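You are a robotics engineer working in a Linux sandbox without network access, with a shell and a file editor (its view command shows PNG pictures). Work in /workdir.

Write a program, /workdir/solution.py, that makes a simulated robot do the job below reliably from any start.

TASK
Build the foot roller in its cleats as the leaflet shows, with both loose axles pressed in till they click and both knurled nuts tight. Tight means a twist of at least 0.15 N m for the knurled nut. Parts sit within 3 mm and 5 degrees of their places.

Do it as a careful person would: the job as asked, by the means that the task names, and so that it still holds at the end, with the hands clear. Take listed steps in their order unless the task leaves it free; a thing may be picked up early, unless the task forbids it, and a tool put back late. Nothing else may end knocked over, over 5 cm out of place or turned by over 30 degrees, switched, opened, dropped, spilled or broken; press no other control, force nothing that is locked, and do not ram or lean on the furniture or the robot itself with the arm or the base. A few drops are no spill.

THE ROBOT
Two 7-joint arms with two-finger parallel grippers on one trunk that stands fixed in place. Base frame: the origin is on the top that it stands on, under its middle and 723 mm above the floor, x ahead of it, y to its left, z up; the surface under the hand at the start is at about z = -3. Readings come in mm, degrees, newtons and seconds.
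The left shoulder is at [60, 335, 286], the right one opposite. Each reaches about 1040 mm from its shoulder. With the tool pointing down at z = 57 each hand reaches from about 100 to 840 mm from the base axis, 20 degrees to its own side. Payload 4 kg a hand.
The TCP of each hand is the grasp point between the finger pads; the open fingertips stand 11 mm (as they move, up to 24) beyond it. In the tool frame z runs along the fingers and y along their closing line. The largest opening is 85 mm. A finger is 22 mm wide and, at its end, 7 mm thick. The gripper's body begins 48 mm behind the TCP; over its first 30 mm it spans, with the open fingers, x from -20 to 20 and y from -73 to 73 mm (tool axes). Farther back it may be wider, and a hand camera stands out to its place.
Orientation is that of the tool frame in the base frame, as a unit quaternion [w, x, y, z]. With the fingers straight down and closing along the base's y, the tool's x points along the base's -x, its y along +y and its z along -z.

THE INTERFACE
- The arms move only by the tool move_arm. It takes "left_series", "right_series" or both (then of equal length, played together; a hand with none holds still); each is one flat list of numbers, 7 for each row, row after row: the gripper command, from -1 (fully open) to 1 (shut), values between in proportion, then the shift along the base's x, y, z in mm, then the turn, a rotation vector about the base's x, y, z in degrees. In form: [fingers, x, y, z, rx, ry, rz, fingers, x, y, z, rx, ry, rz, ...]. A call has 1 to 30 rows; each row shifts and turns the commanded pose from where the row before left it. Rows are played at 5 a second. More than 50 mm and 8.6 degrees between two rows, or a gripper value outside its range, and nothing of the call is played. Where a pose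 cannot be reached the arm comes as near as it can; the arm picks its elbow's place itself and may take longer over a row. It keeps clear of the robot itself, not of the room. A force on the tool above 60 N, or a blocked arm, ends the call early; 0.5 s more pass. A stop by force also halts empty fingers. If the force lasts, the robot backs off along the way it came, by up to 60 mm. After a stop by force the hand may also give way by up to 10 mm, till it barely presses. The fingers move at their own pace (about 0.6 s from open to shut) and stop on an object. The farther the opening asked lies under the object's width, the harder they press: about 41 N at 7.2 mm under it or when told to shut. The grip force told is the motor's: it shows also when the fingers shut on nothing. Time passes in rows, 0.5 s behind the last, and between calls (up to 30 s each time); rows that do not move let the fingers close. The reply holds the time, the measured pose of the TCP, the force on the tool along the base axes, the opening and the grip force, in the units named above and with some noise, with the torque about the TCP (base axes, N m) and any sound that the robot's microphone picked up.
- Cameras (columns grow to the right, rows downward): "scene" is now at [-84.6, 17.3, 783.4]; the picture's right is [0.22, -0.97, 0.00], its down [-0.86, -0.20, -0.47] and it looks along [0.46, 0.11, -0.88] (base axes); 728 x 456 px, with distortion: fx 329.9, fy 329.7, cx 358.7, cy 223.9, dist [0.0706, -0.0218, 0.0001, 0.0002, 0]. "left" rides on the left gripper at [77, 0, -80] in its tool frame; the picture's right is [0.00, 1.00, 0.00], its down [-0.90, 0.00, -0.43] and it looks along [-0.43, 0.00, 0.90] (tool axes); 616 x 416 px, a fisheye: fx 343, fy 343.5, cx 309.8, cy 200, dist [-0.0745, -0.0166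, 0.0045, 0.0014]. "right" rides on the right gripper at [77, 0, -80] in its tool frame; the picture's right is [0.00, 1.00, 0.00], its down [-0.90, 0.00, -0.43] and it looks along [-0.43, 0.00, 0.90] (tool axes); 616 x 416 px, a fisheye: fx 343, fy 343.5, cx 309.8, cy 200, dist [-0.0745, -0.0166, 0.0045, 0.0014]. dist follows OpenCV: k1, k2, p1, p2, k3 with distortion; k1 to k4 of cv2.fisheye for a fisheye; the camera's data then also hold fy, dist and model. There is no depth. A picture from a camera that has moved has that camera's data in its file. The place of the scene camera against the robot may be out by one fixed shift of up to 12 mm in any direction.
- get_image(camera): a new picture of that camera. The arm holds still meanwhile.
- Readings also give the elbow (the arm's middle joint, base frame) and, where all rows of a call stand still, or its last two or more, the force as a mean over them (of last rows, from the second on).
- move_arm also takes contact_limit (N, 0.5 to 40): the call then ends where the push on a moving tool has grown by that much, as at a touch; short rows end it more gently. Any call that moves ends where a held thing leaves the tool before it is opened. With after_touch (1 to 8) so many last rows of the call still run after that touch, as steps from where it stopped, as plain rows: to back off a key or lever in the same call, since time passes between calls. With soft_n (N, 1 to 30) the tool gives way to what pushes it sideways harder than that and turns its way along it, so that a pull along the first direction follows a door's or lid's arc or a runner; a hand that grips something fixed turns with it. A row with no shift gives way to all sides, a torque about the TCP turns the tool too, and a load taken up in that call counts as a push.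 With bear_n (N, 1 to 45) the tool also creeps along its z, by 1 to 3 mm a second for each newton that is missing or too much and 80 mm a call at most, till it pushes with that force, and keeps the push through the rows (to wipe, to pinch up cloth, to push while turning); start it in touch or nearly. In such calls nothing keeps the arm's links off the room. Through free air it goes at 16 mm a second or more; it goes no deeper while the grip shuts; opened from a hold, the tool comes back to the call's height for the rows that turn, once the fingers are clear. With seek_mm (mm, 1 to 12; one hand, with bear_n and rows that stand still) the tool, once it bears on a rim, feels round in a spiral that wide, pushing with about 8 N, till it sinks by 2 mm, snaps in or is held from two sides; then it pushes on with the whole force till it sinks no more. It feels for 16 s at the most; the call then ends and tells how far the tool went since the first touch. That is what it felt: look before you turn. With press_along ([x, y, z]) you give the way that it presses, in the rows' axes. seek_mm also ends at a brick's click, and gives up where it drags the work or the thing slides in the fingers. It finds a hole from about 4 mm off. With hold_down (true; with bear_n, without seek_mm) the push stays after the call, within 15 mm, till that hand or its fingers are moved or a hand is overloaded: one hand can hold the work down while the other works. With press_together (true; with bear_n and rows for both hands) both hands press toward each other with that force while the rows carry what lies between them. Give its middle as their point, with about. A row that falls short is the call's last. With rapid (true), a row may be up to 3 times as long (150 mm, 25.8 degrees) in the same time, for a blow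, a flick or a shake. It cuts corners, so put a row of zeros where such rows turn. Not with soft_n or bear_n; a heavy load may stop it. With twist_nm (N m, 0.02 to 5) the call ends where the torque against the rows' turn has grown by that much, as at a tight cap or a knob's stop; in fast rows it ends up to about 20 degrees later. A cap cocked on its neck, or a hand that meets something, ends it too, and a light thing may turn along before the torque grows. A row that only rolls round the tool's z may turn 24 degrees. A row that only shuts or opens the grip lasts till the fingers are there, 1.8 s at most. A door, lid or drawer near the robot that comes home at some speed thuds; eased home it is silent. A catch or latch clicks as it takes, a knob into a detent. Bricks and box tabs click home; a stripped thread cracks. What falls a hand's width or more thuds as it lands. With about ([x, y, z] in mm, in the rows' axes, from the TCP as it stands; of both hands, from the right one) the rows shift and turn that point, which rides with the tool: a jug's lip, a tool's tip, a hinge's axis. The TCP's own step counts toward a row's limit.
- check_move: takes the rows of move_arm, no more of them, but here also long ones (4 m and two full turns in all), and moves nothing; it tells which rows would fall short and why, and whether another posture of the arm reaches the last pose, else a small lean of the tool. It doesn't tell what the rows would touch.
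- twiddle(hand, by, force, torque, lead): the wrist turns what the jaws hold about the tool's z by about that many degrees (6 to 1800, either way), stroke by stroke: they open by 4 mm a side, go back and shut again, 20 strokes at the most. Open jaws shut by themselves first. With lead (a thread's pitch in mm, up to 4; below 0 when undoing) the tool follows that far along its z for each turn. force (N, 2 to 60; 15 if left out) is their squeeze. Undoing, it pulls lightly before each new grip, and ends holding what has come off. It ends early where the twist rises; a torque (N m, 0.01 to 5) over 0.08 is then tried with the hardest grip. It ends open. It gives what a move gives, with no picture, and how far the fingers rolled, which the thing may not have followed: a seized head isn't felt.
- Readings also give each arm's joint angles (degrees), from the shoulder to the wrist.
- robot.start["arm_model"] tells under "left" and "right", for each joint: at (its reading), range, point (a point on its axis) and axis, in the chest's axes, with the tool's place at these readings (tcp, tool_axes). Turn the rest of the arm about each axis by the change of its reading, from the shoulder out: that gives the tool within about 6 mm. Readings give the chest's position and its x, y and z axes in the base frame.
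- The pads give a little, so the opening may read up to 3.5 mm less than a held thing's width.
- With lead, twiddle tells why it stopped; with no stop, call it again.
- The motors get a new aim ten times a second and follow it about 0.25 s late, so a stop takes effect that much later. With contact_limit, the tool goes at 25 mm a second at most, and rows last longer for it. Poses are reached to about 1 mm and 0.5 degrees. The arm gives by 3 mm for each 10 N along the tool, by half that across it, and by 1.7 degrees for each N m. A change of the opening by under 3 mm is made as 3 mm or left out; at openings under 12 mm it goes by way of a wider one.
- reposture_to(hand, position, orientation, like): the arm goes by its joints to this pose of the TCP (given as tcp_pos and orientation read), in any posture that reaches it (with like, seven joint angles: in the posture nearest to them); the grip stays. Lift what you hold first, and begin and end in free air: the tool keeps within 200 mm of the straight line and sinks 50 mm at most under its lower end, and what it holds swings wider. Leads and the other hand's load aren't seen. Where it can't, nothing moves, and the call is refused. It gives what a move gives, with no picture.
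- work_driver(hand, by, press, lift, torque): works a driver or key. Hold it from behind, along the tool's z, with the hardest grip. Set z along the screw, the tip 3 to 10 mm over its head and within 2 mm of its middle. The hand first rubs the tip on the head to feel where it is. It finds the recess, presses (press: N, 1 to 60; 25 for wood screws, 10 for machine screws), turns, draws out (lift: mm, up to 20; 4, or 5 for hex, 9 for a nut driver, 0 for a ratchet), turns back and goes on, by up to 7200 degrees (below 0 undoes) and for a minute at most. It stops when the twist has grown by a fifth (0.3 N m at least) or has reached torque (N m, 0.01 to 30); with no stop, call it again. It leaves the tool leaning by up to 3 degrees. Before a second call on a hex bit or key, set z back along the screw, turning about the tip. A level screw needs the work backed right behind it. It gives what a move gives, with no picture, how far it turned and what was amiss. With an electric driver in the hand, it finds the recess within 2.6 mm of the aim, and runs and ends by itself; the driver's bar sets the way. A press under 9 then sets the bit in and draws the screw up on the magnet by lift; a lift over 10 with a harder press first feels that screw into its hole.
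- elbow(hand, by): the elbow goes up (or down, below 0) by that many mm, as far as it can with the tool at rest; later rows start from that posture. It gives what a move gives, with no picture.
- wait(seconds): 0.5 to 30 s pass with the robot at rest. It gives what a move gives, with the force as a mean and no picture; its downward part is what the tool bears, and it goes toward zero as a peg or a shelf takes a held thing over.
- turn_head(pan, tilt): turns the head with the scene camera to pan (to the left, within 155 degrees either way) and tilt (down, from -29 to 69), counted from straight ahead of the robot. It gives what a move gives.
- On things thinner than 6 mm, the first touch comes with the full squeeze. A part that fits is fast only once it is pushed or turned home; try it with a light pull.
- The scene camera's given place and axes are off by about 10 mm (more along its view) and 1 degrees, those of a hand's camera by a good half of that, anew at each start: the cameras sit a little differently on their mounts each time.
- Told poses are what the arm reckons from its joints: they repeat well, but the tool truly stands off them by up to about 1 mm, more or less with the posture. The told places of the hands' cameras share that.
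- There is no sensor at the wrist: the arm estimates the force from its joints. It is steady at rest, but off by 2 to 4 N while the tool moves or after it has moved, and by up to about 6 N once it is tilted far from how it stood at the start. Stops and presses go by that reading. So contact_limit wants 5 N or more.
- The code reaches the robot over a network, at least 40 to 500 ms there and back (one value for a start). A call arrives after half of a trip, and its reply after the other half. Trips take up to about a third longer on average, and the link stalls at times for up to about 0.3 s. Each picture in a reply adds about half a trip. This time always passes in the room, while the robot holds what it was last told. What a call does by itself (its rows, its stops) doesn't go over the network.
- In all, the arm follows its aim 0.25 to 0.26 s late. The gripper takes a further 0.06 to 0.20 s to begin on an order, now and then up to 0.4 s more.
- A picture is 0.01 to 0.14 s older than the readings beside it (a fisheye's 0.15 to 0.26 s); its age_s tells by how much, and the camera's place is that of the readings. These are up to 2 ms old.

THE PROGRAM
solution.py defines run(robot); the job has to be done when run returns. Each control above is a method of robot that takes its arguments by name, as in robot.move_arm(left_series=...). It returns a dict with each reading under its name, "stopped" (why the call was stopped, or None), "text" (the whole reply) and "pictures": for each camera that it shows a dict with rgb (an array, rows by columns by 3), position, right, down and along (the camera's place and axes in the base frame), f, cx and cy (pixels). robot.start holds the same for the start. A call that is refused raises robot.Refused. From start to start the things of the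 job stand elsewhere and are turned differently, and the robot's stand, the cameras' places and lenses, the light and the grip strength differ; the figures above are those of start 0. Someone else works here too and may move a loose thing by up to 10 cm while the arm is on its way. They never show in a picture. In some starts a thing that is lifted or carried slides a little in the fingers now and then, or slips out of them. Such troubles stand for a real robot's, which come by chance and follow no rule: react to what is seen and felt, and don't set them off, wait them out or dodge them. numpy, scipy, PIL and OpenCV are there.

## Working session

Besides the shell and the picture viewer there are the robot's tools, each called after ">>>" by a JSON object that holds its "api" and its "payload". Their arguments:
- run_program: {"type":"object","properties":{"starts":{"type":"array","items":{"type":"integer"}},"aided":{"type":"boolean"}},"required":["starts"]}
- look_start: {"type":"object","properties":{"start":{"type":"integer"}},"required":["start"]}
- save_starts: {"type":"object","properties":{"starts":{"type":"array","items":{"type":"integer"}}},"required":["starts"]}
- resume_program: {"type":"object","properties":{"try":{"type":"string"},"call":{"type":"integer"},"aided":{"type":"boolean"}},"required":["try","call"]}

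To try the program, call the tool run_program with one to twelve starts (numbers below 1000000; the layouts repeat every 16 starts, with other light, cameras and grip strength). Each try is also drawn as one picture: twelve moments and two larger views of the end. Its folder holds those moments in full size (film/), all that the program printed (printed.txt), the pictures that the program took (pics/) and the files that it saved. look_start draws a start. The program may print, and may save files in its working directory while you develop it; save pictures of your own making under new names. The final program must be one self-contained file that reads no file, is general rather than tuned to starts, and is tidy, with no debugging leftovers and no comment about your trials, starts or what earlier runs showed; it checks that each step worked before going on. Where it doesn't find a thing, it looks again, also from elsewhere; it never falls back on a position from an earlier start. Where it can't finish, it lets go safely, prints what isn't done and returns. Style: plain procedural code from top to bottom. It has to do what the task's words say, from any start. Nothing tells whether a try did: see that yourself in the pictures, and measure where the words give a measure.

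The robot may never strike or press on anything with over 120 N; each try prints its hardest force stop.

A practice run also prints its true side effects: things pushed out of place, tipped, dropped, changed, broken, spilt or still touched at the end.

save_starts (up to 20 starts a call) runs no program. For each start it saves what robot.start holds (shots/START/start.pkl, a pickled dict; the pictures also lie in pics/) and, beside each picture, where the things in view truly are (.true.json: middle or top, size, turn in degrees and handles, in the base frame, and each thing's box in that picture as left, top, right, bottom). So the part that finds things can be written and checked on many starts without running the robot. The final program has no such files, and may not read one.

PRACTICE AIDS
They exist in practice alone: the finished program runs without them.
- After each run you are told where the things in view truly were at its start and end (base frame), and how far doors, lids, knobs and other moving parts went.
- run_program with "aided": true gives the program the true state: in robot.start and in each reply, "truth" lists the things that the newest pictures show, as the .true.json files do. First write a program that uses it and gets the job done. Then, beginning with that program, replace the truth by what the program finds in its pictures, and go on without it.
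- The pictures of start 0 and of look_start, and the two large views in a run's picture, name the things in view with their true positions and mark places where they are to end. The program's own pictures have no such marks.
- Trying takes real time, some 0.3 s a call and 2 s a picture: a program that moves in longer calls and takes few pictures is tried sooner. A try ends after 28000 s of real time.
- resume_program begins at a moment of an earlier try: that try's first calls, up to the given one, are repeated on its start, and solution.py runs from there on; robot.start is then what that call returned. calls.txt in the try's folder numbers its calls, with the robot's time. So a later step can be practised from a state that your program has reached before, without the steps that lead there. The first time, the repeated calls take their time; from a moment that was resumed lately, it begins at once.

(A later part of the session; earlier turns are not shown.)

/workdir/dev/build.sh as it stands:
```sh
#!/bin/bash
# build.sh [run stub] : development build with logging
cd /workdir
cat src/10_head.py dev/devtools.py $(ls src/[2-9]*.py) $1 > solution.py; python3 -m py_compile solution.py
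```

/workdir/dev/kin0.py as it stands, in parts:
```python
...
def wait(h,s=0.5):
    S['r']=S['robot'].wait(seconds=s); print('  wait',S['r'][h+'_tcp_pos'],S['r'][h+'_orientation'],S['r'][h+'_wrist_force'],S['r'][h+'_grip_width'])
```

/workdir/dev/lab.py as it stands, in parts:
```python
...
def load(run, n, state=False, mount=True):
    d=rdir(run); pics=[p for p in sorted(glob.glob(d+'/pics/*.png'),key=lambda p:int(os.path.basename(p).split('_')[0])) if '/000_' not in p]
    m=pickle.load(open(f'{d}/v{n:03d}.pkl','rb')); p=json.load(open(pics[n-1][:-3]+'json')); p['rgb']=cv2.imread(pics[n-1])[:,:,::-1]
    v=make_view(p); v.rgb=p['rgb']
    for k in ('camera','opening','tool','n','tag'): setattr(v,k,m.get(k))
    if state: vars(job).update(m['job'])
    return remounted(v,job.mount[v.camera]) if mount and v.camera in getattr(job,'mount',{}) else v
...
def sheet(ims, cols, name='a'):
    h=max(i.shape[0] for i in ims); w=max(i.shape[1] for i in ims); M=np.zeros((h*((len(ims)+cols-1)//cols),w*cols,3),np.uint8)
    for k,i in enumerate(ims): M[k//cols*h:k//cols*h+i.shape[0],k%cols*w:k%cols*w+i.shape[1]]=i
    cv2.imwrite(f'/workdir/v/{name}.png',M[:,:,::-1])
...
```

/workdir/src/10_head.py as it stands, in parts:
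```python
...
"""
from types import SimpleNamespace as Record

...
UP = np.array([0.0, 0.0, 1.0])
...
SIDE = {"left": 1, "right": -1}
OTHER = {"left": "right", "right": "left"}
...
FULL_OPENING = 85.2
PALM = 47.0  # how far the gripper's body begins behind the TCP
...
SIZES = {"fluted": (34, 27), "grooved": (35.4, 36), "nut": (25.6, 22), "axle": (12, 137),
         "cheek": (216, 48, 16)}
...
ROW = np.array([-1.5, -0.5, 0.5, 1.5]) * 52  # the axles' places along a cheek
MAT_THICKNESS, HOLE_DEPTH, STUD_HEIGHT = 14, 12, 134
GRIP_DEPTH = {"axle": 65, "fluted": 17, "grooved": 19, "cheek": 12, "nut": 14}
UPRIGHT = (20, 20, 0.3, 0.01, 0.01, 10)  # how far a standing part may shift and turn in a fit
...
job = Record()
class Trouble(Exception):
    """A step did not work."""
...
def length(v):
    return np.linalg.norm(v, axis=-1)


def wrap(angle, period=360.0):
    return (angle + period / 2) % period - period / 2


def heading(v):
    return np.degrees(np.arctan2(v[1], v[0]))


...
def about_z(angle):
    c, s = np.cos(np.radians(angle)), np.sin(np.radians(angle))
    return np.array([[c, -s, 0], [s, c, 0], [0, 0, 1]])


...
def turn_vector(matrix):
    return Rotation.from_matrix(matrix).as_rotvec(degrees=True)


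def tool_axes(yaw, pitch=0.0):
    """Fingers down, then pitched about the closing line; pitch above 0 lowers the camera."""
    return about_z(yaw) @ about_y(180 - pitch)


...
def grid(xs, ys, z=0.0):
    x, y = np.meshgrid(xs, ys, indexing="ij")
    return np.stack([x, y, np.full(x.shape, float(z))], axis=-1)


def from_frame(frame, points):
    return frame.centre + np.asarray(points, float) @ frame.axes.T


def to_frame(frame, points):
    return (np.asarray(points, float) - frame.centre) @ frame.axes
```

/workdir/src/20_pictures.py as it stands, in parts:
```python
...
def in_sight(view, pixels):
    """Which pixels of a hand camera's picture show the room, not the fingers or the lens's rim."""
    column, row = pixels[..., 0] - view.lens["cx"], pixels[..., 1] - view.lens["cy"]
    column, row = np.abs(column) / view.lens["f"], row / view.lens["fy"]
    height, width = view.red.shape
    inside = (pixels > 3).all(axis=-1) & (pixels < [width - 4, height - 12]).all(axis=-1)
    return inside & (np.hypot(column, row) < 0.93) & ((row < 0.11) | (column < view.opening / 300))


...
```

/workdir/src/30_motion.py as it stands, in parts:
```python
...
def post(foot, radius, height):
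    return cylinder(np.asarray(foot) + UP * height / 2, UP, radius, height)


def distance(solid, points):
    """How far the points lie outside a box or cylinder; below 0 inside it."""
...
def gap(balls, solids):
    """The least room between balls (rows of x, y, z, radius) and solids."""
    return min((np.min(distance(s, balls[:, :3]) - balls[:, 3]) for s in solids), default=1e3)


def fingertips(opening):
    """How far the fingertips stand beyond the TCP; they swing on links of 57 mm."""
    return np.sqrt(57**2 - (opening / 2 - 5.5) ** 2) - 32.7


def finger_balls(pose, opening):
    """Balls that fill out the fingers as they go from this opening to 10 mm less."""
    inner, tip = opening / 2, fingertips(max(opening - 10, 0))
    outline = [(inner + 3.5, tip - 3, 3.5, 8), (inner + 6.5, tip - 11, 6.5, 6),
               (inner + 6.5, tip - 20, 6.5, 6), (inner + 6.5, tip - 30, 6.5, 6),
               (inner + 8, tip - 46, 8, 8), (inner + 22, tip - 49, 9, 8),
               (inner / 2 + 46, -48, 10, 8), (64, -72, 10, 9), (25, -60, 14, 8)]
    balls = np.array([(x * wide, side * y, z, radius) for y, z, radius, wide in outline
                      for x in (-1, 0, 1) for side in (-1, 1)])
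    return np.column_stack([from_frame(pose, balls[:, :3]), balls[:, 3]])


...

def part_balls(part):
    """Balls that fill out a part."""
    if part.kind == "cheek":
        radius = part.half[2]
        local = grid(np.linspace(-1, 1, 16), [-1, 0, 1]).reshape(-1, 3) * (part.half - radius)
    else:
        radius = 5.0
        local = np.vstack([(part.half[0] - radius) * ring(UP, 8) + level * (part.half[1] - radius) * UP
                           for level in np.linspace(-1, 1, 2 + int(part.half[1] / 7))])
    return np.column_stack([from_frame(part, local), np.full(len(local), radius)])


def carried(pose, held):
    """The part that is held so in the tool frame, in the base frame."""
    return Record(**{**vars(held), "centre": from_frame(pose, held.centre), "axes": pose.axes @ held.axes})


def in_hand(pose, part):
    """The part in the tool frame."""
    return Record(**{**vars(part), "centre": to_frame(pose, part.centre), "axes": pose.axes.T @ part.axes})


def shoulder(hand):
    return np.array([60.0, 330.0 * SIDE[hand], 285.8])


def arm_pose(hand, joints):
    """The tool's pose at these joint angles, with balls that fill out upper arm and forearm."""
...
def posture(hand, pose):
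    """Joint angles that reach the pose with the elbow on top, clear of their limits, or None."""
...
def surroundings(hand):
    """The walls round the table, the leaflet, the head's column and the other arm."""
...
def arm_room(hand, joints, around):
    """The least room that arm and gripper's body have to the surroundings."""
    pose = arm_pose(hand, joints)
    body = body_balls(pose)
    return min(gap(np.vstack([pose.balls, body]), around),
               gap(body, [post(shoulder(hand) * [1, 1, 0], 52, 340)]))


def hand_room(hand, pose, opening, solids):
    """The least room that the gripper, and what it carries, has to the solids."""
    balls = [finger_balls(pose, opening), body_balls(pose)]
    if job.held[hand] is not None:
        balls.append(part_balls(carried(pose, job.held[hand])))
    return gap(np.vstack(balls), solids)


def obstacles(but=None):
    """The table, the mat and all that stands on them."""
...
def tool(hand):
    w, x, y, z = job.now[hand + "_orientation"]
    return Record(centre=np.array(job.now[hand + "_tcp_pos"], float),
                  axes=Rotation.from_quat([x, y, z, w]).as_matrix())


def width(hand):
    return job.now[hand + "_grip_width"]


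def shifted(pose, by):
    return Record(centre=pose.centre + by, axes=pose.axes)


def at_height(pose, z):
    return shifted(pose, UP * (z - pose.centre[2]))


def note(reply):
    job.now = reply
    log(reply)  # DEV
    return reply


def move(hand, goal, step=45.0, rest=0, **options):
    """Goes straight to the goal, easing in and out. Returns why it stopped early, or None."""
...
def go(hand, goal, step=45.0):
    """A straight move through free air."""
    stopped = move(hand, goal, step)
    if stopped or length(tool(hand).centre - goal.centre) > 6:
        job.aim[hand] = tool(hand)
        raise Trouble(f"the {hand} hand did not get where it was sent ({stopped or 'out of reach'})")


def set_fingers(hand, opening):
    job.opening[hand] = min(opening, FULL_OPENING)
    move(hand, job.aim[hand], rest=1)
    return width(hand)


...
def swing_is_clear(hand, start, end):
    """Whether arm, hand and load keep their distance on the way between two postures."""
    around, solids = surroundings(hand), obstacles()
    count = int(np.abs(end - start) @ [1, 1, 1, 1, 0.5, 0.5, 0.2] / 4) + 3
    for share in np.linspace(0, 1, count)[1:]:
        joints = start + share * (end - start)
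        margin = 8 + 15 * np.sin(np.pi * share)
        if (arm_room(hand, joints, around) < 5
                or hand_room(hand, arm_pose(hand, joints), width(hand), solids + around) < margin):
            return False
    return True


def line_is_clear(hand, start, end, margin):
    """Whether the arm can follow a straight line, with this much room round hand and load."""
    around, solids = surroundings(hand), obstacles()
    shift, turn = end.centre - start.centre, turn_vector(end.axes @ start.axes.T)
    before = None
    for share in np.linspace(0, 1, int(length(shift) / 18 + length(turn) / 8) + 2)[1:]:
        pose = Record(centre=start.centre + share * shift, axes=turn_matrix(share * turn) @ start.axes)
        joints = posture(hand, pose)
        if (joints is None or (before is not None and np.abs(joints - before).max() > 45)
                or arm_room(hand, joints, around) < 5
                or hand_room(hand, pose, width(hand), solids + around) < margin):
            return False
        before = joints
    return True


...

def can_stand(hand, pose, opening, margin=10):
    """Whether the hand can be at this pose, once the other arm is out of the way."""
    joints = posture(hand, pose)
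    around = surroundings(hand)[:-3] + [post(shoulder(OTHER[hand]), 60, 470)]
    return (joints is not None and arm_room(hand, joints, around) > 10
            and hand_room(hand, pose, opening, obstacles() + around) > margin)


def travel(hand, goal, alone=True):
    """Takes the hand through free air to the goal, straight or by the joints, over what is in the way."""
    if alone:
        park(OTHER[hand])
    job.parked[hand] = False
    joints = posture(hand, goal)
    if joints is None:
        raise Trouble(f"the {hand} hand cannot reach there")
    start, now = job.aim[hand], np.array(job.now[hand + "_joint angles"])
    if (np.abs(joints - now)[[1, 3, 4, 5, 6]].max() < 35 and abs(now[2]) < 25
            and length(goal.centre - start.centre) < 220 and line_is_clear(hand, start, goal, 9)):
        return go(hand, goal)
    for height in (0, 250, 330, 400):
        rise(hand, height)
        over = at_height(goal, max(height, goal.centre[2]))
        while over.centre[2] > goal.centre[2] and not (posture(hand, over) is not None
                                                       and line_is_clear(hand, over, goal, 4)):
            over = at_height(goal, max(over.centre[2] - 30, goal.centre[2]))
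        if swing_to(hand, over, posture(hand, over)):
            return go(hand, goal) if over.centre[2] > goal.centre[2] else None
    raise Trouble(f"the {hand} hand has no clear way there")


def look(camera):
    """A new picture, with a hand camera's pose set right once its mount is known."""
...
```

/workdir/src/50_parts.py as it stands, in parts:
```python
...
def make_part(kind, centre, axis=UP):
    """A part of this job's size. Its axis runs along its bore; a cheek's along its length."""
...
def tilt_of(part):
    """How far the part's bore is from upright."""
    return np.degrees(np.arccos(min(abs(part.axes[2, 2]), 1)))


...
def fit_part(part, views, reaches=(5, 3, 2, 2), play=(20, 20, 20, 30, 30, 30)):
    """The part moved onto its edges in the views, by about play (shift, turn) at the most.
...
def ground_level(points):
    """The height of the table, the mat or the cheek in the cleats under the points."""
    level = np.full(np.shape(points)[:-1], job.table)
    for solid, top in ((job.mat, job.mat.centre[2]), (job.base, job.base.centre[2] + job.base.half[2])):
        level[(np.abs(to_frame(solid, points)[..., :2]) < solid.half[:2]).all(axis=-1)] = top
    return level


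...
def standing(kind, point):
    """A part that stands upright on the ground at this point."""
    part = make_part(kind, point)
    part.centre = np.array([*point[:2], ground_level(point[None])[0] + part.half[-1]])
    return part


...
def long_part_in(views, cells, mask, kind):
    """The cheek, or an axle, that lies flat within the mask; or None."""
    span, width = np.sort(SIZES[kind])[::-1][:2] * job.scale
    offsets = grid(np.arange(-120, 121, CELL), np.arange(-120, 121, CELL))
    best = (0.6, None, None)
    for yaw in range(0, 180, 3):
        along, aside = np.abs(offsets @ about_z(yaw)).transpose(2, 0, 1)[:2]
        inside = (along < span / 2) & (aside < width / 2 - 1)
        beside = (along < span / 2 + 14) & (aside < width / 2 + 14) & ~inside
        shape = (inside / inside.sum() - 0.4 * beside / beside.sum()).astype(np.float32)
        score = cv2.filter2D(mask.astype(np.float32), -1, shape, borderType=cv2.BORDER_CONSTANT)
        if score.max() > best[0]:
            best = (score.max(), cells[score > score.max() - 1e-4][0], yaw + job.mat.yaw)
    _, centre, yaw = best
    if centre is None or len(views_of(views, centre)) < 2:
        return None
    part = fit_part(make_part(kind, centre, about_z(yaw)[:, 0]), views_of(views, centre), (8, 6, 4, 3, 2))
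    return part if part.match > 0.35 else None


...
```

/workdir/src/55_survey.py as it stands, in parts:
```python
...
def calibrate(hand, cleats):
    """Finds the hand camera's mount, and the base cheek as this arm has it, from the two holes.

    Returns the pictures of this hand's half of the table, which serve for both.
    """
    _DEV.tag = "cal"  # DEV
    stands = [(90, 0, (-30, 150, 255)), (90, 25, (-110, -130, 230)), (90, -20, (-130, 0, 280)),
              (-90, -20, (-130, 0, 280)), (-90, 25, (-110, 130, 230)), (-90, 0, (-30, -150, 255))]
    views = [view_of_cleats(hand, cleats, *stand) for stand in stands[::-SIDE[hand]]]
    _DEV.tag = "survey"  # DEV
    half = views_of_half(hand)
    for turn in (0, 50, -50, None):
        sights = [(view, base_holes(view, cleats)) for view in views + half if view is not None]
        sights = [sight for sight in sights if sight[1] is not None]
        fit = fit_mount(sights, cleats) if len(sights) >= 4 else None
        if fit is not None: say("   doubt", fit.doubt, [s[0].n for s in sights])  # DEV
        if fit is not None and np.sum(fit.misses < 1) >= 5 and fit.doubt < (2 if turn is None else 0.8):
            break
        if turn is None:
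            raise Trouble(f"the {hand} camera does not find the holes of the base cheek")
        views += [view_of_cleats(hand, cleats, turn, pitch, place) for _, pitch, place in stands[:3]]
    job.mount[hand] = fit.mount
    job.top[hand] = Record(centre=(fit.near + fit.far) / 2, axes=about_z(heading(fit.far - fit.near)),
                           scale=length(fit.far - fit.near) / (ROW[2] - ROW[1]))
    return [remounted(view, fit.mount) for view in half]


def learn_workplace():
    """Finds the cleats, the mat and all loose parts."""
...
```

```bash
cd /workdir && python3 - <<'E'
p='src/50_parts.py'; s=open(p).read()
s=s.replace('''    """The height of the table, the mat or the cheek in the cleats under the points."""
    level = np.full(np.shape(points)[:-1], job.table)
    for solid, top in ((job.mat, job.mat.centre[2]), (job.base, job.base.centre[2] + job.base.half[2])):
        level[(np.abs(to_frame(solid, points)[..., :2]) < solid.half[:2]).all(axis=-1)] = top
    return level
''','''    """The height of the mat, or else the table, under the points."""
    on_mat = (np.abs(to_frame(job.mat, points)[..., :2]) < job.mat.half).all(axis=-1)
    return np.where(on_mat, job.mat.centre[2], job.table)
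''').replace("ground_level(point[None])[0]","ground_level(point)")
s=s.replace("span, width = np","span, breadth = np").replace("aside < width /","aside < breadth /")
open(p,'w').write(s)
p='src/40_mat.py'; s=open(p).read(); s=s.replace("width","span"); open(p,'w').write(s)
p='src/20_pictures.py'; s=open(p).read(); s=s.replace("height, width = view","rows, columns = view").replace("[width - 4, height - 12]","[columns - 4, rows - 12]"); open(p,'w').write(s)
p='src/55_survey.py'; s=open(p).read(); s=s.replace("else 0.8)","else 1.1)"); open(p,'w').write(s)
p='src/30_motion.py'; s=open(p).read()
s=s.replace("to 10 mm less","to 14 mm less").replace("max(opening - 10, 0)","max(opening - 14, 0)")
a=s.index('def can_stand'); b=s.index('def travel')
s=s[:a]+'''def reaches(hand, pose):
    """Whether the arm can hold the tool at this pose, once the other arm is out of the way."""
    joints = posture(hand, pose)
    if joints is None:
        return False
    return arm_room(hand, joints, surroundings(hand)[:-3] + [post(shoulder(OTHER[hand]), 60, 470)]) > 10


def can_stand(hand, pose, opening, margin=10):
    return reaches(hand, pose) and hand_room(hand, pose, opening, obstacles()) > margin


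'''+s[b:]
s=s.replace("def part_balls(part):","def part_balls(part):")
open(p,'w').write(s)
E
cat > src/60_grasp.py <<'E'


# ------------------------------------------------------------------ planning a grip

def grip_pose(part, yaw, pitch, offset):
    """The tool's pose that has the part's middle at this offset from the TCP."""
    axes = tool_axes(yaw, pitch)
    return Record(centre=part.centre - axes @ offset, axes=axes)


def top_offset(part):
    """Where the middle of an upright part lies in the tool frame when it is held for fitting."""
    return UP * (fingertips(2 * part.half[-2]) - GRIP_DEPTH[part.kind] + part.half[-1])


def make_grip(hand, part, yaw, pitch, offset, breadth):
    """A grip that is come down on from straight above. Its room is below 0 if that cannot be."""
    pose = grip_pose(part, yaw, pitch, offset)
    lift = 90 if part.kind == "axle" else 55
    grip = Record(hand=hand, pose=pose, over=shifted(pose, lift * UP), yaw=yaw, pitch=pitch,
                  offset=offset, breadth=breadth, opening=breadth + 14, room=-1.0)
    if reaches(hand, pose) and can_stand(hand, grip.over, grip.opening):
        grip.room = min(hand_room(hand, shifted(pose, up * UP), grip.opening, obstacles(part))
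                        for up in (0, lift / 2))
    return grip


def top_grip(hands, part):
    """The best grip from which one of the hands can fit the part as it stands, or None."""
    if tilt_of(part) > 8 or (part.kind == "nut" and (part.opens is None or part.opens[2] > 0)):
        return None
    home = job.mat.yaw + 180
    yaws = (heading(part.axes[:, 0]) + np.array([0, 180]) if part.kind == "cheek"
            else home + np.arange(-180, 180, 15))
    grips = [make_grip(hand, part, yaw, 0, top_offset(part), 2 * part.half[-2])
             for hand in hands for yaw in yaws]
    return max((grip for grip in grips if grip.room > 1), default=None,
               key=lambda grip: min(grip.room, 6) - abs(wrap(grip.yaw - home)) / 45 - 3 * job.parked[grip.hand])


def sturdy_offset(grip_at, part, pitches, depths, breadth):
    """The deepest offset at which the fingertips keep off the ground at both pitches."""
    tips = fingertips(breadth)
    for ahead in np.arange(tips - 17, tips - 2.5, 1.5):
        for aside in (0, 2, -2, 4, -4):
            lowest = [(tips - ahead) * np.cos(np.radians(pitch))
                      + 11 * abs(np.sin(np.radians(pitch))) - aside * np.sin(np.radians(pitch))
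                      for pitch in pitches]
            if all(low < depth for low, depth in zip(lowest, depths)):
                grip = grip_at(np.array([aside, 0, ahead]))
                if grip.room > 1.8:
                    return grip
    return None


def turning_grips(hand, part, upright):
    """Grips by which the hand can put the part down upright, or else on its side; easiest first.

    The part turns about the closing line as the tool goes from the grip's pitch to its "then".
    """
    radius, half = part.half
    axis = part.axes[:, 2]
    downs = [part.opens] if part.kind == "nut" and part.opens is not None else [axis, -axis]
    yaws = job.mat.yaw + np.arange(0, 360, 30) if tilt_of(part) < 8 else heading(axis) + np.array([0, 180])
    ways = []
    for yaw in yaws:
        for down in downs:
            along = heading([-down[2], down @ about_z(yaw)[:, 0]])
            for goal in [0] if upright else [-90, 90]:
                ways += [(yaw, pitch, wrap(pitch - along + goal), 2 * radius) for pitch in range(-65, 50, 5)]
        if not upright and tilt_of(part) > 80 and part.kind != "axle":
            ways += [(yaw + 90, pitch, pitch, 2 * half) for pitch in range(-60, 50, 15)]
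    ways = [way for way in ways if -66 < way[2] < 48]
    ways.sort(key=lambda way: max(abs(way[1]), abs(way[2])) + abs(wrap(way[0] - 180)) / 30)
    for yaw, pitch, then, breadth in ways:
        if reaches(hand, grip_pose(part, yaw, pitch, 12 * UP)):
            depths = (part.centre[2] - job.table - 1, (half if upright else radius) - 0.5)
            grip = sturdy_offset(lambda offset: make_grip(hand, part, yaw, pitch, offset, breadth),
                                 part, (pitch, then), depths, breadth)
            if grip is not None:
                grip.then = then
                yield grip


def free_spots(part):
    """Places on the mat with room round them, those on the part's way to the cleats first."""
    deep, wide = job.mat.half - 40
    spots = from_frame(job.mat, grid(np.arange(-deep, deep, 30), np.arange(-wide, wide, 30))).reshape(-1, 3)
    others = job.fixed + job.sockets + [other for other in job.parts if other is not part]
    room = np.min([distance(solid, spots + 8 * UP) for solid in others], axis=0)
    cost = length(spots - part.centre) + 0.8 * length(spots - job.base.centre) - 6 * np.minimum(room, 70)
    return [spots[i] for i in np.argsort(cost) if room[i] > 34]


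def landing(grip, part, hands):
    """The grip at which to set the part down, so that one of the hands can take it further."""
    held = in_hand(grip.pose, part)
    start = posture(grip.hand, grip.pose)
    for spot in free_spots(part)[:60]:
        options = []
        for yaw in job.mat.yaw + np.arange(0, 360, 30):
            put = carried(Record(centre=spot, axes=tool_axes(yaw, grip.then)), held)
            put.centre = spot + UP * (put.half[-1] if tilt_of(put) < 45 else put.half[0])
            joints = posture(grip.hand, grip_pose(put, yaw, grip.then, grip.offset))
            if joints is not None:
                options.append((np.abs(joints - start) @ [1, 1, 1, 1, 1, 1, 0.5], yaw, put))
        for _, yaw, put in sorted(options, key=lambda option: option[0])[:4]:
            release = make_grip(grip.hand, put, yaw, grip.then, grip.offset, grip.breadth)
            from_above = grip_pose(standing(part.kind, spot), job.mat.yaw + 180, 0, top_offset(part))
            if (release.room > 0 and gap(part_balls(put), obstacles(part)[2:]) > 12
                    and any(reaches(hand, from_above) and reaches(hand, shifted(from_above, 90 * UP))
                            for hand in hands)):
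                return release
    return None


def plan_shift(part, hands):
    """A grip and a landing that bring the part nearer to standing ready for one of the hands."""
    for upright in (True, False):
        for hand in sorted(SIDE, key=lambda hand: job.parked[hand]):
            for grip in islice(turning_grips(hand, part, upright), 3):
                release = landing(grip, part, hands)
                if release is not None:
                    return grip, release
    return None


# ------------------------------------------------------------------ taking a part

def take(grip, part):
    """Looks at the part from just above it, grips it and lifts it."""
    hand = grip.hand
    job.opening[hand] = grip.opening
    travel(hand, grip.over)
    set_fingers(hand, grip.opening)
    _DEV.tag = "hover " + part.kind  # DEV
    view = look(hand)
    upright = tilt_of(part) < 8
    if upright and part.kind == "cheek":
        part.axes = about_z(heading(part.axes[:, 0]))
    seen = fit_part(part, [view], (4, 3, 2, 1.5), UPRIGHT if upright else (5, 5, 0.05, 0.3, 0.3, 5))
    say("   hover", hand, part.kind, seen.centre, "moved", seen.centre - part.centre, "match", seen.match, "grow", getattr(seen, "grow", 0), "grip", grip.yaw, grip.pitch, grip.offset, grip.room)  # DEV
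    if seen.match < 0.3:
        raise Trouble(f"the {part.kind} is not where it was")
    turn = about_z(turn_vector(seen.axes @ part.axes.T)[2] if part.kind == "cheek" or not upright else 0)
    pose = Record(centre=seen.centre + turn @ (grip.pose.centre - part.centre), axes=turn @ grip.pose.axes)
    go(hand, shifted(pose, (length(grip.over.centre - grip.pose.centre) - 20) * UP))
    stopped = move(hand, pose, contact_limit=9)
    if stopped:
        short = tool(hand).centre[2] - pose.centre[2]
        go(hand, shifted(pose, (short + 1.5) * UP))
        if short > 2.5:
            raise Trouble(f"the fingers met something on their way round the {part.kind}")
    if abs(set_fingers(hand, 0) - grip.breadth) > 4.5:
        set_fingers(hand, grip.opening)
        raise Trouble(f"the fingers did not get the {part.kind}")
    held = in_hand(tool(hand), seen)
    say("   held", held.centre, "width", width(hand), grip.breadth, job.now[hand + "_wrist_force"], job.now[hand + "_finger_force"])  # DEV
    held.centre[1] = 0
    job.held[hand] = held
    job.parts = [other for other in job.parts if other is not part]
    _DEV.tag = "A " + part.kind  # DEV
    look(hand)
    go(hand, shifted(job.aim[hand], 55 * UP))


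def set_down(release):
    """Sets what the hand holds down on the mat and lets go of it."""
    hand = release.hand
    travel(hand, release.over)
    go(hand, shifted(release.pose, 15 * UP))
    move(hand, shifted(release.pose, 0.7 * UP), step=3, contact_limit=7)
    part = carried(tool(hand), job.held[hand])
    set_fingers(hand, release.opening)
    job.held[hand] = None
    if tilt_of(part) < 45 and part.kind != "cheek":
        part = standing(part.kind, part.centre)
        part.opens = -UP
    job.parts.append(part)
    go(hand, release.over)
    return part


def fetch(kind, hands):
    """Gets a part of this kind into one of the hands, held from above. Returns that hand."""
    for _ in range(5):
        parts = sorted((part for part in job.parts if part.kind == kind),
                       key=lambda part: length(part.centre - job.base.centre))
        for part in parts:
            grip = top_grip(hands, part)
            if grip is not None:
                take(grip, part)
                return grip.hand
        for part in parts:
            plan = plan_shift(part, hands)
            if plan is not None:
                say("   shift", part.kind, "tilt", tilt_of(part), "to", plan[1].pose.centre, plan[1].yaw, plan[1].pitch)  # DEV
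                take(plan[0], part)
                set_down(plan[1])
                break
        else:
            break
    raise Trouble(f"no {kind} is to be had")
E
cat > src/70_build.py <<'E'


# ------------------------------------------------------------------ fitting a part

def seat(hand, step, offset):
    """The tool's pose when the step's part, held at this offset, is in its place."""
    top = job.top[hand]
    middle = from_frame(top, np.array([step.place, 0, step.level + SIZES[step.kind][-1] / 2]) * job.scale)
    axes = top.axes @ tool_axes(180)
    return Record(centre=middle - axes @ offset, axes=axes)


def lead_in(step):
    """How far above its place the step's part is when it first can meet the work."""
    return (HOLE_DEPTH if step.kind == "axle" else STUD_HEIGHT - step.level) * job.scale


def hands_for(step):
    """The hands that can fit the step's part."""
    offset = top_offset(make_part(step.kind, job.base.centre))
    return [hand for hand in SIDE if all(reaches(hand, shifted(seat(hand, step, offset), up * UP))
                                         for up in (max(lead_in(step) - 90, 0), lead_in(step) + 30))]


def press_axle(hand, step, home):
    move(hand, shifted(home, (lead_in(step) - 5) * UP), step=3, contact_limit=7)
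    full(hand, home)  # DEV
    move(hand, job.aim[hand], rest=4, bear_n=42, seek_mm=4)
    full(hand, home)  # DEV


def thread_roller(hand, step, home):
    peg = STUD_HEIGHT if step.kind == "grooved" else SIZES["axle"][1] - HOLE_DEPTH
    lowest = job.top[hand].centre[2] + peg * job.scale - PALM + 5
    move(hand, at_height(home, max(lowest, home.centre[2] - 3)), contact_limit=8)
    full(hand, home)  # DEV


def lay_cheek(hand, step, home):
    move(hand, shifted(home, -3 * UP), step=3, contact_limit=8)
    full(hand, home)  # DEV


def screw_nut(hand, step, home):
    move(hand, home, step=2, contact_limit=7)
    full(hand, home)  # DEV
    checkpoint("nut")  # DEV
    note(job.robot.twiddle(hand=hand, by=1800, lead=1.25, torque=0.25))
    job.aim[hand] = tool(hand)
    full(hand, home)  # DEV


def do_step(step):
    hand = fetch(step.kind, hands_for(step))
    home = seat(hand, step, job.held[hand].centre)
    over = shifted(home, (lead_in(step) + 14) * UP)
    travel(hand, over)
    move(hand, over)
    _DEV.tag = "B " + step.kind  # DEV
    look(hand)
    checkpoint("over")  # DEV
    fit = {"axle": press_axle, "cheek": lay_cheek, "nut": screw_nut}.get(step.kind, thread_roller)
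    fit(hand, step, home)
    set_fingers(hand, 2 * job.held[hand].half[-2] + 14)
    job.fixed.append(carried(home, job.held[hand]))
    job.held[hand] = None
    go(hand, at_height(job.aim[hand], job.top[hand].centre[2] + STUD_HEIGHT + 55))


def leaflet_steps():
    """What goes where, in the leaflet's order; levels count from the base cheek's top."""
    inner, outer = ROW[[2, 1]], ROW[[3, 0]]
    stack = 4 * SIZES["fluted"][1]
    plan = [("axle", place, -HOLE_DEPTH) for place in inner]
    plan += [("fluted", place, layer * stack / 4) for layer in range(4) for place in inner]
    plan += [("grooved", place, layer * stack / 3) for layer in range(3) for place in outer]
    plan += [("cheek", 0, stack)] + [("nut", place, stack + SIZES["cheek"][2]) for place in outer]
    return [Record(kind=kind, place=place, level=level) for kind, place, level in plan]


def run(robot):
    vars(job).clear()
    robot = Counted(robot)  # DEV
    job.robot, job.now = robot, robot.start
    job.aim = {hand: tool(hand) for hand in SIDE}
    job.opening = dict.fromkeys(SIDE, FULL_OPENING)
    job.held, job.parked = dict.fromkeys(SIDE), dict.fromkeys(SIDE, False)
    job.mount, job.top, job.parts, job.sockets = {}, {}, [], []
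    job.steps = leaflet_steps()
    if not resumed():  # DEV
        learn_workplace()
    while job.steps:
        checkpoint("step")  # DEV
        do_step(job.steps[0])
        job.steps.pop(0)
E
sed -i 's/^from types import SimpleNamespace as Record/from itertools import islice\nfrom types import SimpleNamespace as Record/' src/10_head.py
cat > dev/devtools.py <<'E'
import pickle, time, os, json  # DEV
_DEV = Record(n=0, calls=0, t=time.time(), conf={}, done=0)  # DEV
class Counted:  # DEV
    def __init__(self, robot): self._r = robot  # DEV
    def __getattr__(self, name):  # DEV
        f = getattr(self._r, name)  # DEV
        if name in ("start", "Refused"): return f  # DEV
        def call(**k):  # DEV
            _DEV.calls += 1  # DEV
            r = f(**k); _DEV.truth = r.get("truth")  # DEV
            h = k.get("hand") or ("left" if "left_series" in k else "right")  # DEV
            print(_DEV.calls, r.get("clock"), name, {a: b for a, b in k.items() if not isinstance(b, list)}, h, *[r.get(h + x) for x in ("_tcp_pos", "_wrist_force", "_torque", "_grip_width", "_joint angles")], r.get("stopped"), file=open("trace.txt", "a"))  # DEV
            return r  # DEV
        return call  # DEV
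def state(): return {k: x for k, x in vars(job).items() if k not in ("robot", "now", "views")}  # DEV
def log(r):  # DEV
    extra = {k: v for k, v in r.items() if not k.startswith(("left_", "right_", "chest", "head")) and "joints allow" not in k and k not in ("text", "clock", "pictures", "truth") and v}  # DEV
    if extra: say("      !", extra)  # DEV
def keep(v):  # DEV
    _DEV.n += 1; v.n = _DEV.n  # DEV
    pickle.dump({k: x for k, x in vars(v).items() if k in ("centre", "axes", "camera", "opening", "tool", "n")} | {"tag": getattr(_DEV, "tag", ""), "clock": job.now["clock"], "truth": _DEV.truth, "job": state()}, open(f"v{_DEV.n:03d}.pkl", "wb"))  # DEV
def say(*a):  # DEV
    with np.printoptions(precision=2, suppress=True, linewidth=200): print(f"[{job.now['clock']:.0f} c{_DEV.calls} v{_DEV.n}]", *[round(float(x), 2) if isinstance(x, (float, np.floating)) else x for x in a], file=open('log.txt', 'a'))  # DEV
def full(hand, home):  # DEV
    say("   at", tool(hand).centre - home.centre, "F", job.now[hand + "_wrist_force"], "T", job.now[hand + "_torque"], "w", width(hand))  # DEV
    print(_DEV.calls, job.now["text"], file=open("texts.txt", "a"))  # DEV
def checkpoint(name):  # DEV
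    pickle.dump(state(), open(f"c{_DEV.calls}.pkl", "wb"))  # DEV
    if name == "step":  # DEV
        say("STEP", 19 - len(job.steps), job.steps[0].kind, job.steps[0].place, job.steps[0].level, "real", round(time.time() - _DEV.t))  # DEV
        _DEV.done += 1  # DEV
        if _DEV.done >= _DEV.conf.get("steps", 99): del job.steps[1:]  # DEV
def resumed():  # DEV
    _DEV.conf = conf = json.load(open("/workdir/dev/conf.json"))  # DEV
    if job.now["clock"] < 1: return False  # DEV
    saved = pickle.load(open("/workdir/runs/" + conf["state"], "rb")); _DEV.calls = conf.get("call") or int(conf["state"].split("/c")[-1][:-4])  # DEV
    vars(job).update(saved.get("job", saved)); note(job.robot.wait(seconds=0.5))  # DEV
    if conf.get("exec"): exec(open("/workdir/dev/" + conf["exec"]).read(), globals())  # DEV
    return True  # DEV
E
echo '{"state":"007_start0/v028.pkl","call":92,"steps":3}' > dev/conf.json; dev/build.sh
```

```text
(no output)
```

>>> {"api": "resume_program", "payload": {"try": "007_start0", "call": 92, "aided": true}}

```text
start 0: the program crashed; ended at 164 s after 3 calls; force stops 0; side effects: none; picture: runs/008_start0/film.png
truly, at the start (base frame, mm): fluted roller middle [307.0, 573.0, 9.0], turned -11.0 degrees; fluted roller middle [299.0, 437.0, 23.0], turned -97.0 degrees; fluted roller middle [362.0, 350.0, 23.0], turned 83.0 degrees; fluted roller middle [244.0, 572.0, 16.0], turned -178.0 degrees; fluted roller middle [386.0, 491.0, 23.0], turned -152.0 degrees; fluted roller middle [509.0, 508.0, 23.0], turned -157.0 degrees; fluted roller middle [562.0, 361.0, 13.0], turned -96.0 degrees; fluted roller middle [472.0, 367.0, 23.0], turned 41.0 degrees; grooved roller middle [183.0, 53.0, 27.0], turned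 60.0 degrees; grooved roller middle [280.0, -31.0, 27.0], turned 73.0 degrees; grooved roller middle [198.0, -120.0, 27.0], turned -109.0 degrees; grooved roller middle [256.0, 99.0, 27.0], turned 16.0 degrees; grooved roller middle [182.0, -306.0, 13.0], turned -18.0 degrees; grooved roller middle [353.0, -308.0, 20.0], turned -140.0 degrees; drilled cheek middle [334.0, 279.0, 18.0], turned -7.0 degrees; wooden axle middle [426.0, -94.0, 76.0], turned -97.0 degrees
truly, at the end (base frame, mm): fluted roller middle [307.0, 573.0, 9.0], turned -11.0 degrees; fluted roller middle [299.0, 437.0, 23.0], turned -97.0 degrees; fluted roller middle [362.0, 350.0, 23.0], turned 83.0 degrees; fluted roller middle [244.0, 572.0, 16.0], turned -178.0 degrees; fluted roller middle [386.0, 491.0, 23.0], turned -152.0 degrees; fluted roller middle [509.0, 508.0, 23.0], turned -157.0 degrees; fluted roller middle [562.0, 361.0, 13.0], turned -96.0 degrees; fluted roller middle [472.0, 367.0, 23.0], turned 41.0 degrees; grooved roller middle [183.0, 53.0, 27.0], turned 60.0 degrees; grooved roller middle [280.0, -31.0, 27.0], turned 73.0 degrees; grooved roller middle [198.0, -120.0, 27.0], turned -109.0 degrees; grooved roller middle [256.0, 99.0, 27.0], turned 16.0 degrees; grooved roller middle [182.0, -306.0, 13.0], turned -18.0 degrees; grooved roller middle [353.0, -308.0, 20.0], turned -140.0 degrees; drilled cheek middle [334.0, 279.0, 18.0], turned -7.0 degrees; wooden axle middle [426.0, -94.0, 76.0], turned -97.0 degrees
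Traceback (most recent call last):
  File "solution.py", line 1383, in run
    do_step(job.steps[0])
    ~~~~~~~^^^^^^^^^^^^^^
  File "solution.py", line 1343, in do_step
    hand = fetch(step.kind, hands_for(step))
  File "solution.py", line 1278, in fetch
    take(grip, part)
    ~~~~^^^^^^^^^^^^
  File "solution.py", line 1220, in take
    travel(hand, grip.over)
    ~~~~~~^^^^^^^^^^^^^^^^^
  File "solution.py", line 563, in travel
    raise Trouble(f"the {hand} hand has no clear way there")
<run_path>.Trouble: the right hand has no clear way there
```

```bash
cd /workdir; d=$(ls -d runs/* | tail -1); echo $d; cat $d/log.txt; tail -2 $d/calls.txt
```

```text
runs/008_start0
[161 c93 v0] STEP 0 axle 26.0 -12 real 93
[164 c95 v0]       ! {'hardest press of base, trunk or arm so far': '33 N'}
94 162.7 s move_arm
95 164.1 s move_arm
```

```bash
cd /workdir && wc -l solution.py src/*.py; cat runs/008_start0/trace.txt; tail -12 runs/007_start0/calls.txt; ls runs/008_start0/film
```

```text
  1384 solution.py
   113 src/10_head.py
    77 src/20_pictures.py
   372 src/30_motion.py
    43 src/40_mat.py
    88 src/45_calib.py
   263 src/50_parts.py
    91 src/55_survey.py
   203 src/60_grasp.py
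    95 src/70_build.py
  2729 total
93 161.3 wait {'seconds': 0.5} right [239.0, -278.4, 309.8] [1.2, -0.2, 0.1] [0.1, 0.1, 0.01] 85.2 [37.0, -17.9, 14.4, 119.9, 4.3, 77.4, -29.8] None
94 162.7 move_arm {} right [238.5, -278.4, 330.2] [0.2, 0.5, 0.1] [-0.13, 0.06, -0.05] 25.5 [36.8, -18.6, 13.8, 116.5, 4.2, 81.4, -29.9] None
95 164.1 move_arm {} right [238.6, -278.0, 399.8] [-0.5, -0.2, -0.4] [0.11, -0.04, -0.13] 25.5 [38.1, -19.0, 13.5, 104.0, 4.2, 94.3, -30.7] None
81 141.3 s move_arm
82 141.4 s get_image
83 143.2 s move_arm
84 144.0 s move_arm
85 144.1 s get_image
86 145.9 s move_arm
87 146.6 s move_arm
88 146.7 s get_image
89 148.5 s move_arm
90 149.3 s move_arm
91 149.4 s get_image
92 160.2 s get_image
00_0s.png
01_21s.png
02_33s.png
03_46s.png
04_56s.png
05_69s.png
06_84s.png
07_99s.png
08_116s.png
09_132s.png
10_148s.png
11_164s.png
```

View /workdir/runs/008_start0/film.png

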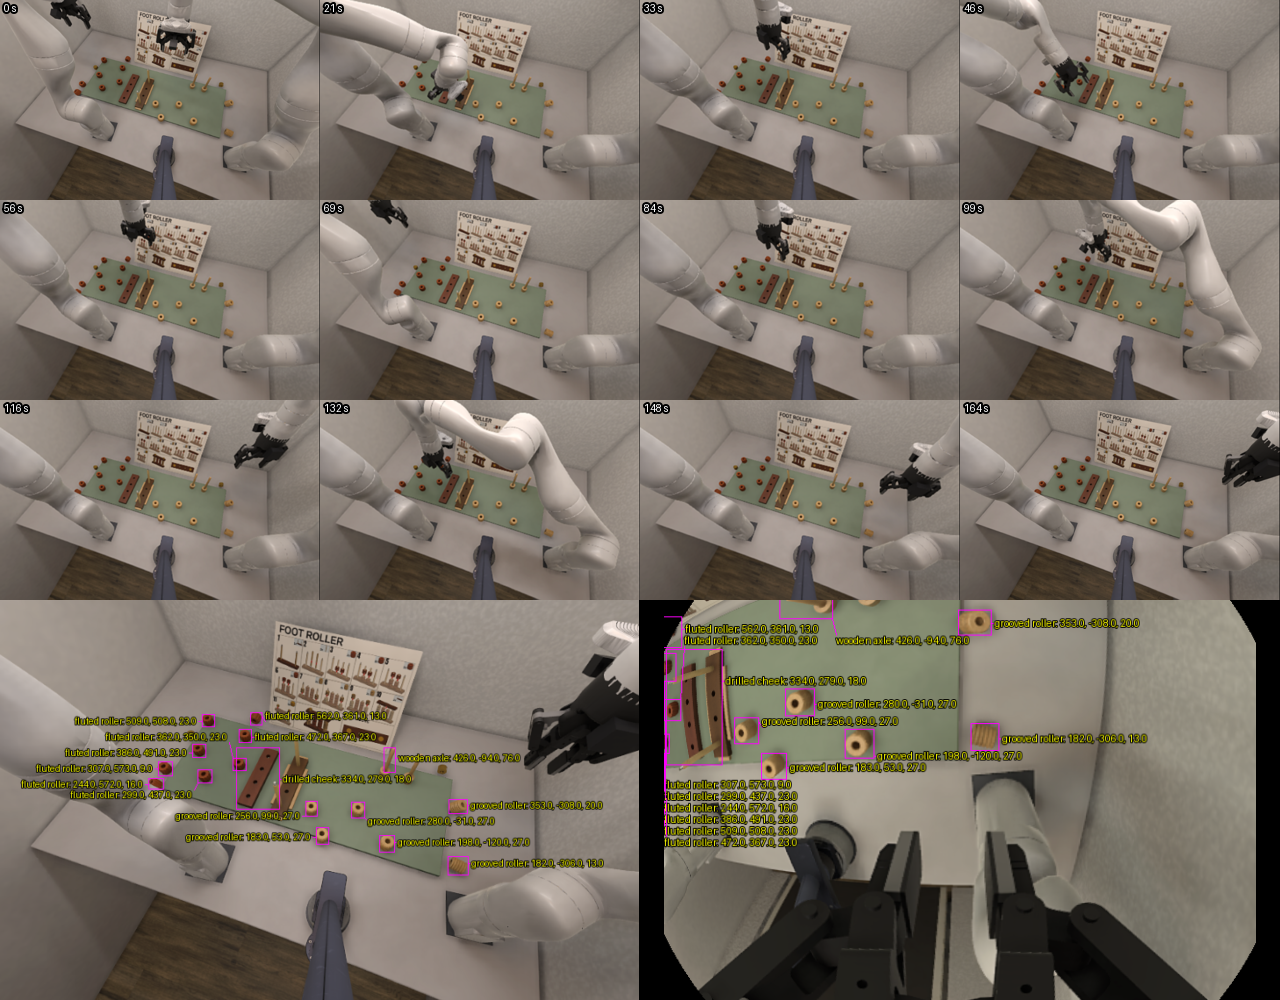

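```bash
cd /workdir && cat > /tmp/p.py <<'E'
exec(open('dev/lab.py').read())
vars(job).update(pickle.load(open('runs/008_start0/c93.pkl','rb')))
job.now={'left_joint angles':[18,-3,0,55,0,70,0]}
for q in ([37.0, -17.9, 14.4, 119.9, 4.3, 77.4, -29.8],[36.8, -18.6, 13.8, 116.5, 4.2, 81.4, -29.9],[38.1, -19.0, 13.5, 104.0, 4.2, 94.3, -30.7]):
    p=arm_pose('right',q); q0=posture('right',p)
    print(p.balls[5],[round(gap(p.balls,[s])) for s in surroundings('right')[:3]],q0,arm_room('right',q0,surroundings('right')))
print(job.mat.half, job.scale)
E
python3 /tmp/p.py; grep -n -i "press\|elbow" runs/002_start0/printed.txt runs/003_start14/printed.txt | cut -c1-260 | head
```

```text
[ -43.29 -407.84  686.23   56.  ] [-16, 980, 369] [ 15.26 -17.06   0.   119.9   -0.21  77.09 -20.82] 27.23113096424862
[ -47.47 -410.4   684.62   56.  ] [-19, 981, 369] [ 15.19 -17.77   0.   116.5   -0.24  81.09 -20.75] 25.523633456303003
[ -47.81 -414.53  683.67   56.  ] [-23, 981, 369] [ 15.15 -18.12   0.   104.    -0.2   93.96 -20.89] 24.705483355483324
[153.01 411.91] 0.9588307426684187
runs/002_start0/printed.txt:10:left_elbow: [196.9, 333.1, 684.0]
runs/002_start0/printed.txt:18:right_elbow: [112.1, -178.9, 675.1]
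runs/003_start14/printed.txt:20:left_elbow: [82.0, 342.0, 706.1]
runs/003_start14/printed.txt:28:right_elbow: [233.1, -464.8, 644.8]
```

```bash
cd /workdir && python3 - <<'E'
p='src/30_motion.py'; s=open(p).read()
s=s.replace('''    count = int(np.abs(end - start)''','''    least = min(5, arm_room(hand, start, around) - 1)
    count = int(np.abs(end - start)''').replace('''        if (arm_room(hand, joints, around) < 5
''','''        if (arm_room(hand, joints, around) < least
''')
s=s.replace("def line_is_clear(hand, start, end, margin):","def line_is_clear(hand, start, end, margin, elbow_room=5):").replace("or arm_room(hand, joints, around) < 5","or arm_room(hand, joints, around) < elbow_room")
s=s.replace("abs(now[2]) < 25","abs(now[2]) < 10").replace("line_is_clear(hand, start, goal, 9)","line_is_clear(hand, start, goal, 9, 50)")
s=s.replace('''    """Takes the hand through free air to the goal, straight or by the joints, over what is in the way."""''','''    """Takes the hand through free air to the goal, over what is in the way.

    It goes straight only where the elbow, which then picks its own place, has room to spare.
    """''')
open(p,'w').write(s)
E
dev/build.sh
```

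```text
(no output)
```

>>> {"api": "resume_program", "payload": {"try": "007_start0", "call": 92, "aided": true}}

```text
start 0: the program ran to its end; ended at 248 s after 48 calls; force stops 0; side effects: none; picture: runs/009_start0/film.png
truly, at the start (base frame, mm): fluted roller middle [307.0, 573.0, 9.0], turned -11.0 degrees; fluted roller middle [299.0, 437.0, 23.0], turned -97.0 degrees; fluted roller middle [362.0, 350.0, 23.0], turned 83.0 degrees; fluted roller middle [244.0, 572.0, 16.0], turned -178.0 degrees; fluted roller middle [386.0, 491.0, 23.0], turned -152.0 degrees; fluted roller middle [509.0, 508.0, 23.0], turned -157.0 degrees; fluted roller middle [562.0, 361.0, 13.0], turned -96.0 degrees; fluted roller middle [472.0, 367.0, 23.0], turned 41.0 degrees; grooved roller middle [183.0, 53.0, 27.0], turned 60.0 degrees; grooved roller middle [280.0, -31.0, 27.0], turned 73.0 degrees; grooved roller middle [198.0, -120.0, 27.0], turned -109.0 degrees; grooved roller middle [256.0, 99.0, 27.0], turned 16.0 degrees; grooved roller middle [182.0, -306.0, 13.0], turned -18.0 degrees; grooved roller middle [353.0, -308.0, 20.0], turned -140.0 degrees; drilled cheek middle [334.0, 279.0, 18.0], turned -7.0 degrees; wooden axle middle [426.0, -94.0, 76.0], turned -97.0 degrees
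truly, at the end (base frame, mm): fluted roller middle [307.0, 573.0, 9.0], turned -11.0 degrees; fluted roller middle [299.0, 437.0, 23.0], turned -97.0 degrees; fluted roller middle [347.0, 175.0, 38.0], turned 82.0 degrees; fluted roller middle [244.0, 572.0, 16.0], turned -178.0 degrees; fluted roller middle [386.0, 491.0, 23.0], turned -152.0 degrees; fluted roller middle [509.0, 508.0, 23.0], turned -157.0 degrees; fluted roller middle [562.0, 361.0, 13.0], turned -96.0 degrees; fluted roller middle [472.0, 367.0, 23.0], turned 41.0 degrees; grooved roller middle [183.0, 53.0, 27.0], turned 60.0 degrees; grooved roller middle [280.0, -31.0, 27.0], turned 73.0 degrees; grooved roller middle [198.0, -120.0, 27.0], turned -109.0 degrees; grooved roller middle [256.0, 99.0, 27.0], turned 16.0 degrees; grooved roller middle [182.0, -306.0, 13.0], turned -18.0 degrees; grooved roller middle [353.0, -308.0, 20.0], turned -140.0 degrees; drilled cheek middle [334.0, 279.0, 18.0], turned -7.0 degrees; wooden axle middle [347.0, 175.0, 80.0], turned -112.0 degrees
```

```bash
cd /workdir; d=$(ls -d runs/* | tail -1); echo $d; cat $d/log.txt; tail -2 $d/calls.txt
```

```text
runs/009_start0
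[161 c93 v0] STEP 0 axle 26.0 -12 real 7
[166 c96 v1]    hover right axle [427.92 -94.19  75.42] moved [ 1.7  -0.15 -0.  ] match 0.51 grow -0.18 grip 188.38 0 [ 0.    0.   24.98] 6.07
[172 c99 v1]    held [ 0.2   0.17 24.68] width 11.1 11.51 [-0.1, 0.9, 1.1] 40.5
[181 c106 v3]    at [ 0.25  0.29 11.15] F [0.2, -0.2, 6.9] T [-0.32, 0.12, 0.17] w 11.1
[189 c107 v3]       ! {'stopped': 'stopped in row 5 (right hand): it sank and bears again, or is held from two sides; the commanded pose is now the measured one', 'the right tool went since the first touch': [1.9, -1.3, -11.3], 'heard': 'snap', 'stopped in row 5 (right hand)': 'it sank and bears again, or is held from two sides; the commanded pose is now the measured one'}
[189 c107 v3]    at [ 1.95 -0.91 -0.05] F [-1.3, 0.8, 2.4] T [-0.19, -0.06, 0.02] w 11.1
[192 c109 v3] STEP 1 axle -26.0 -12 real 50
[196 c112 v4]    hover right axle [ 419.65 -166.04   75.34] moved [ 1.84 -0.71 -0.  ] match 0.5 grow -0.19 grip 173.38 0 [ 0.    0.   24.98] 40.86
[202 c115 v4]    held [ 0.15 -0.08 24.86] width 11.7 11.51 [0.3, 0.7, 0.7] 41.2
[211 c122 v6]       ! {'stopped': "stopped in row 7 (right hand): the force on the tool changed by as much as was asked; the commanded pose now lies on the row's line, as far along as the tool got", 'stopped in row 7 (right hand)': "the force on the tool changed by as much as was asked; the commanded pose now lies on the row's line, as far along as the tool got"}
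[211 c122 v6]    at [ 0.42 -0.13 11.17] F [0.1, -0.4, 1.7] T [0.01, 0.01, 0.11] w 11.7
[220 c123 v6]       ! {'stopped': 'stopped in row 5 (right hand): it sank and bears again, or is held from two sides; the commanded pose is now the measured one', 'the right tool went since the first touch': [1.4, -0.7, -11.4], 'heard': 'snap', 'stopped in row 5 (right hand)': 'it sank and bears again, or is held from two sides; the commanded pose is now the measured one'}
[220 c123 v6]    at [ 2.12 -0.43 -0.23] F [-1.4, -0.5, 2.4] T [0.0, -0.17, 0.03] w 11.7
[223 c125 v6] STEP 2 fluted 26.0 0.0 real 92
[232 c129 v7]    hover left fluted [362.59 349.85  22.62] moved [-0.   -0.41 -0.06] match 0.82 grow 0.12 grip 173.38 0 [ 0.    0.   19.21] 8.28
[237 c132 v7]    held [ 0.4   0.02 19.68] width 34.5 32.6 [-1.0, 0.4, 0.4] 40.5
[246 c138 v9]    at [-0.04  0.15 45.3 ] F [-1.0, 1.2, 0.0] T [-0.24, -0.07, 0.1] w 34.5
139 246.6 s move_arm
140 248.2 s move_arm
```

```bash
cd /workdir && ls runs/009_start0/pics | head -30 | tr '\n' ' '; cat > /tmp/p.py <<'E'
exec(open('dev/lab.py').read())
r='009_start0'
vs=[load(r,n,True) for n in (1,2,3,7,8,9)]
sheet([cv2.resize(np.ascontiguousarray(v.rgb[:,130:490]),None,fx=1.2,fy=1.2) for v in vs],3)
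E
python3 /tmp/p.py; sed -n 14,16p runs/009_start0/trace.txt; grep -v "^left\|^right_\|^chest\|^head" runs/009_start0/texts.txt | head -20 | cut -c1-300
```

```text
114_right.json 114_right.png 119_right.json 119_right.png 124_right.json 124_right.png 129_right.json 129_right.png 138_right.json 138_right.png 142_right.json 142_right.png 148_right.json 148_right.png 158_left.json 158_left.png 162_left.json 162_left.png 166_left.json 166_left.png 106 180.7 move_arm {'contact_limit': 7} right [347.6, 176.1, 115.4] [0.2, -0.2, 6.9] [-0.32, 0.12, 0.17] 11.1 [59.8, 46.7, -0.7, 71.7, 0.3, 61.7, -67.0] None
107 188.9 move_arm {'bear_n': 42, 'seek_mm': 4} right [349.3, 174.9, 104.2] [-1.3, 0.8, 2.4] [-0.19, -0.06, 0.02] 11.1 [60.0, 47.4, -0.3, 72.7, 0.3, 59.9, -67.2] stopped in row 5 (right hand): it sank and bears again, or is held from two sides; the commanded pose is now the measured one
108 190.1 move_arm {} right [349.2, 174.8, 104.1] [-0.1, 1.3, 1.4] [-0.17, 0.03, 0.03] 26.1 [60.0, 47.3, -0.3, 72.8, 0.3, 59.8, -67.2] None
106 clock: 180.7
right joints allow a turn about the tool's z of: [140.0, -280.0]
107 clock: 188.9
right joints allow a turn about the tool's z of: [140.0, -280.0]
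the right tool went since the first touch: [1.9, -1.3, -11.3]
heard: snap
stopped in row 5 (right hand): it sank and bears again, or is held from two sides; the commanded pose is now the measured one
122 clock: 211.2
right joints allow a turn about the tool's z of: [140.0, -290.0]
stopped in row 7 (right hand): the force on the tool changed by as much as was asked; the commanded pose now lies on the row's line, as far along as the tool got
123 clock: 220.2
right joints allow a turn about the tool's z of: [140.0, -290.0]
the right tool went since the first touch: [1.4, -0.7, -11.4]
heard: snap
stopped in row 5 (right hand): it sank and bears again, or is held from two sides; the commanded pose is now the measured one
138 clock: 245.5
```

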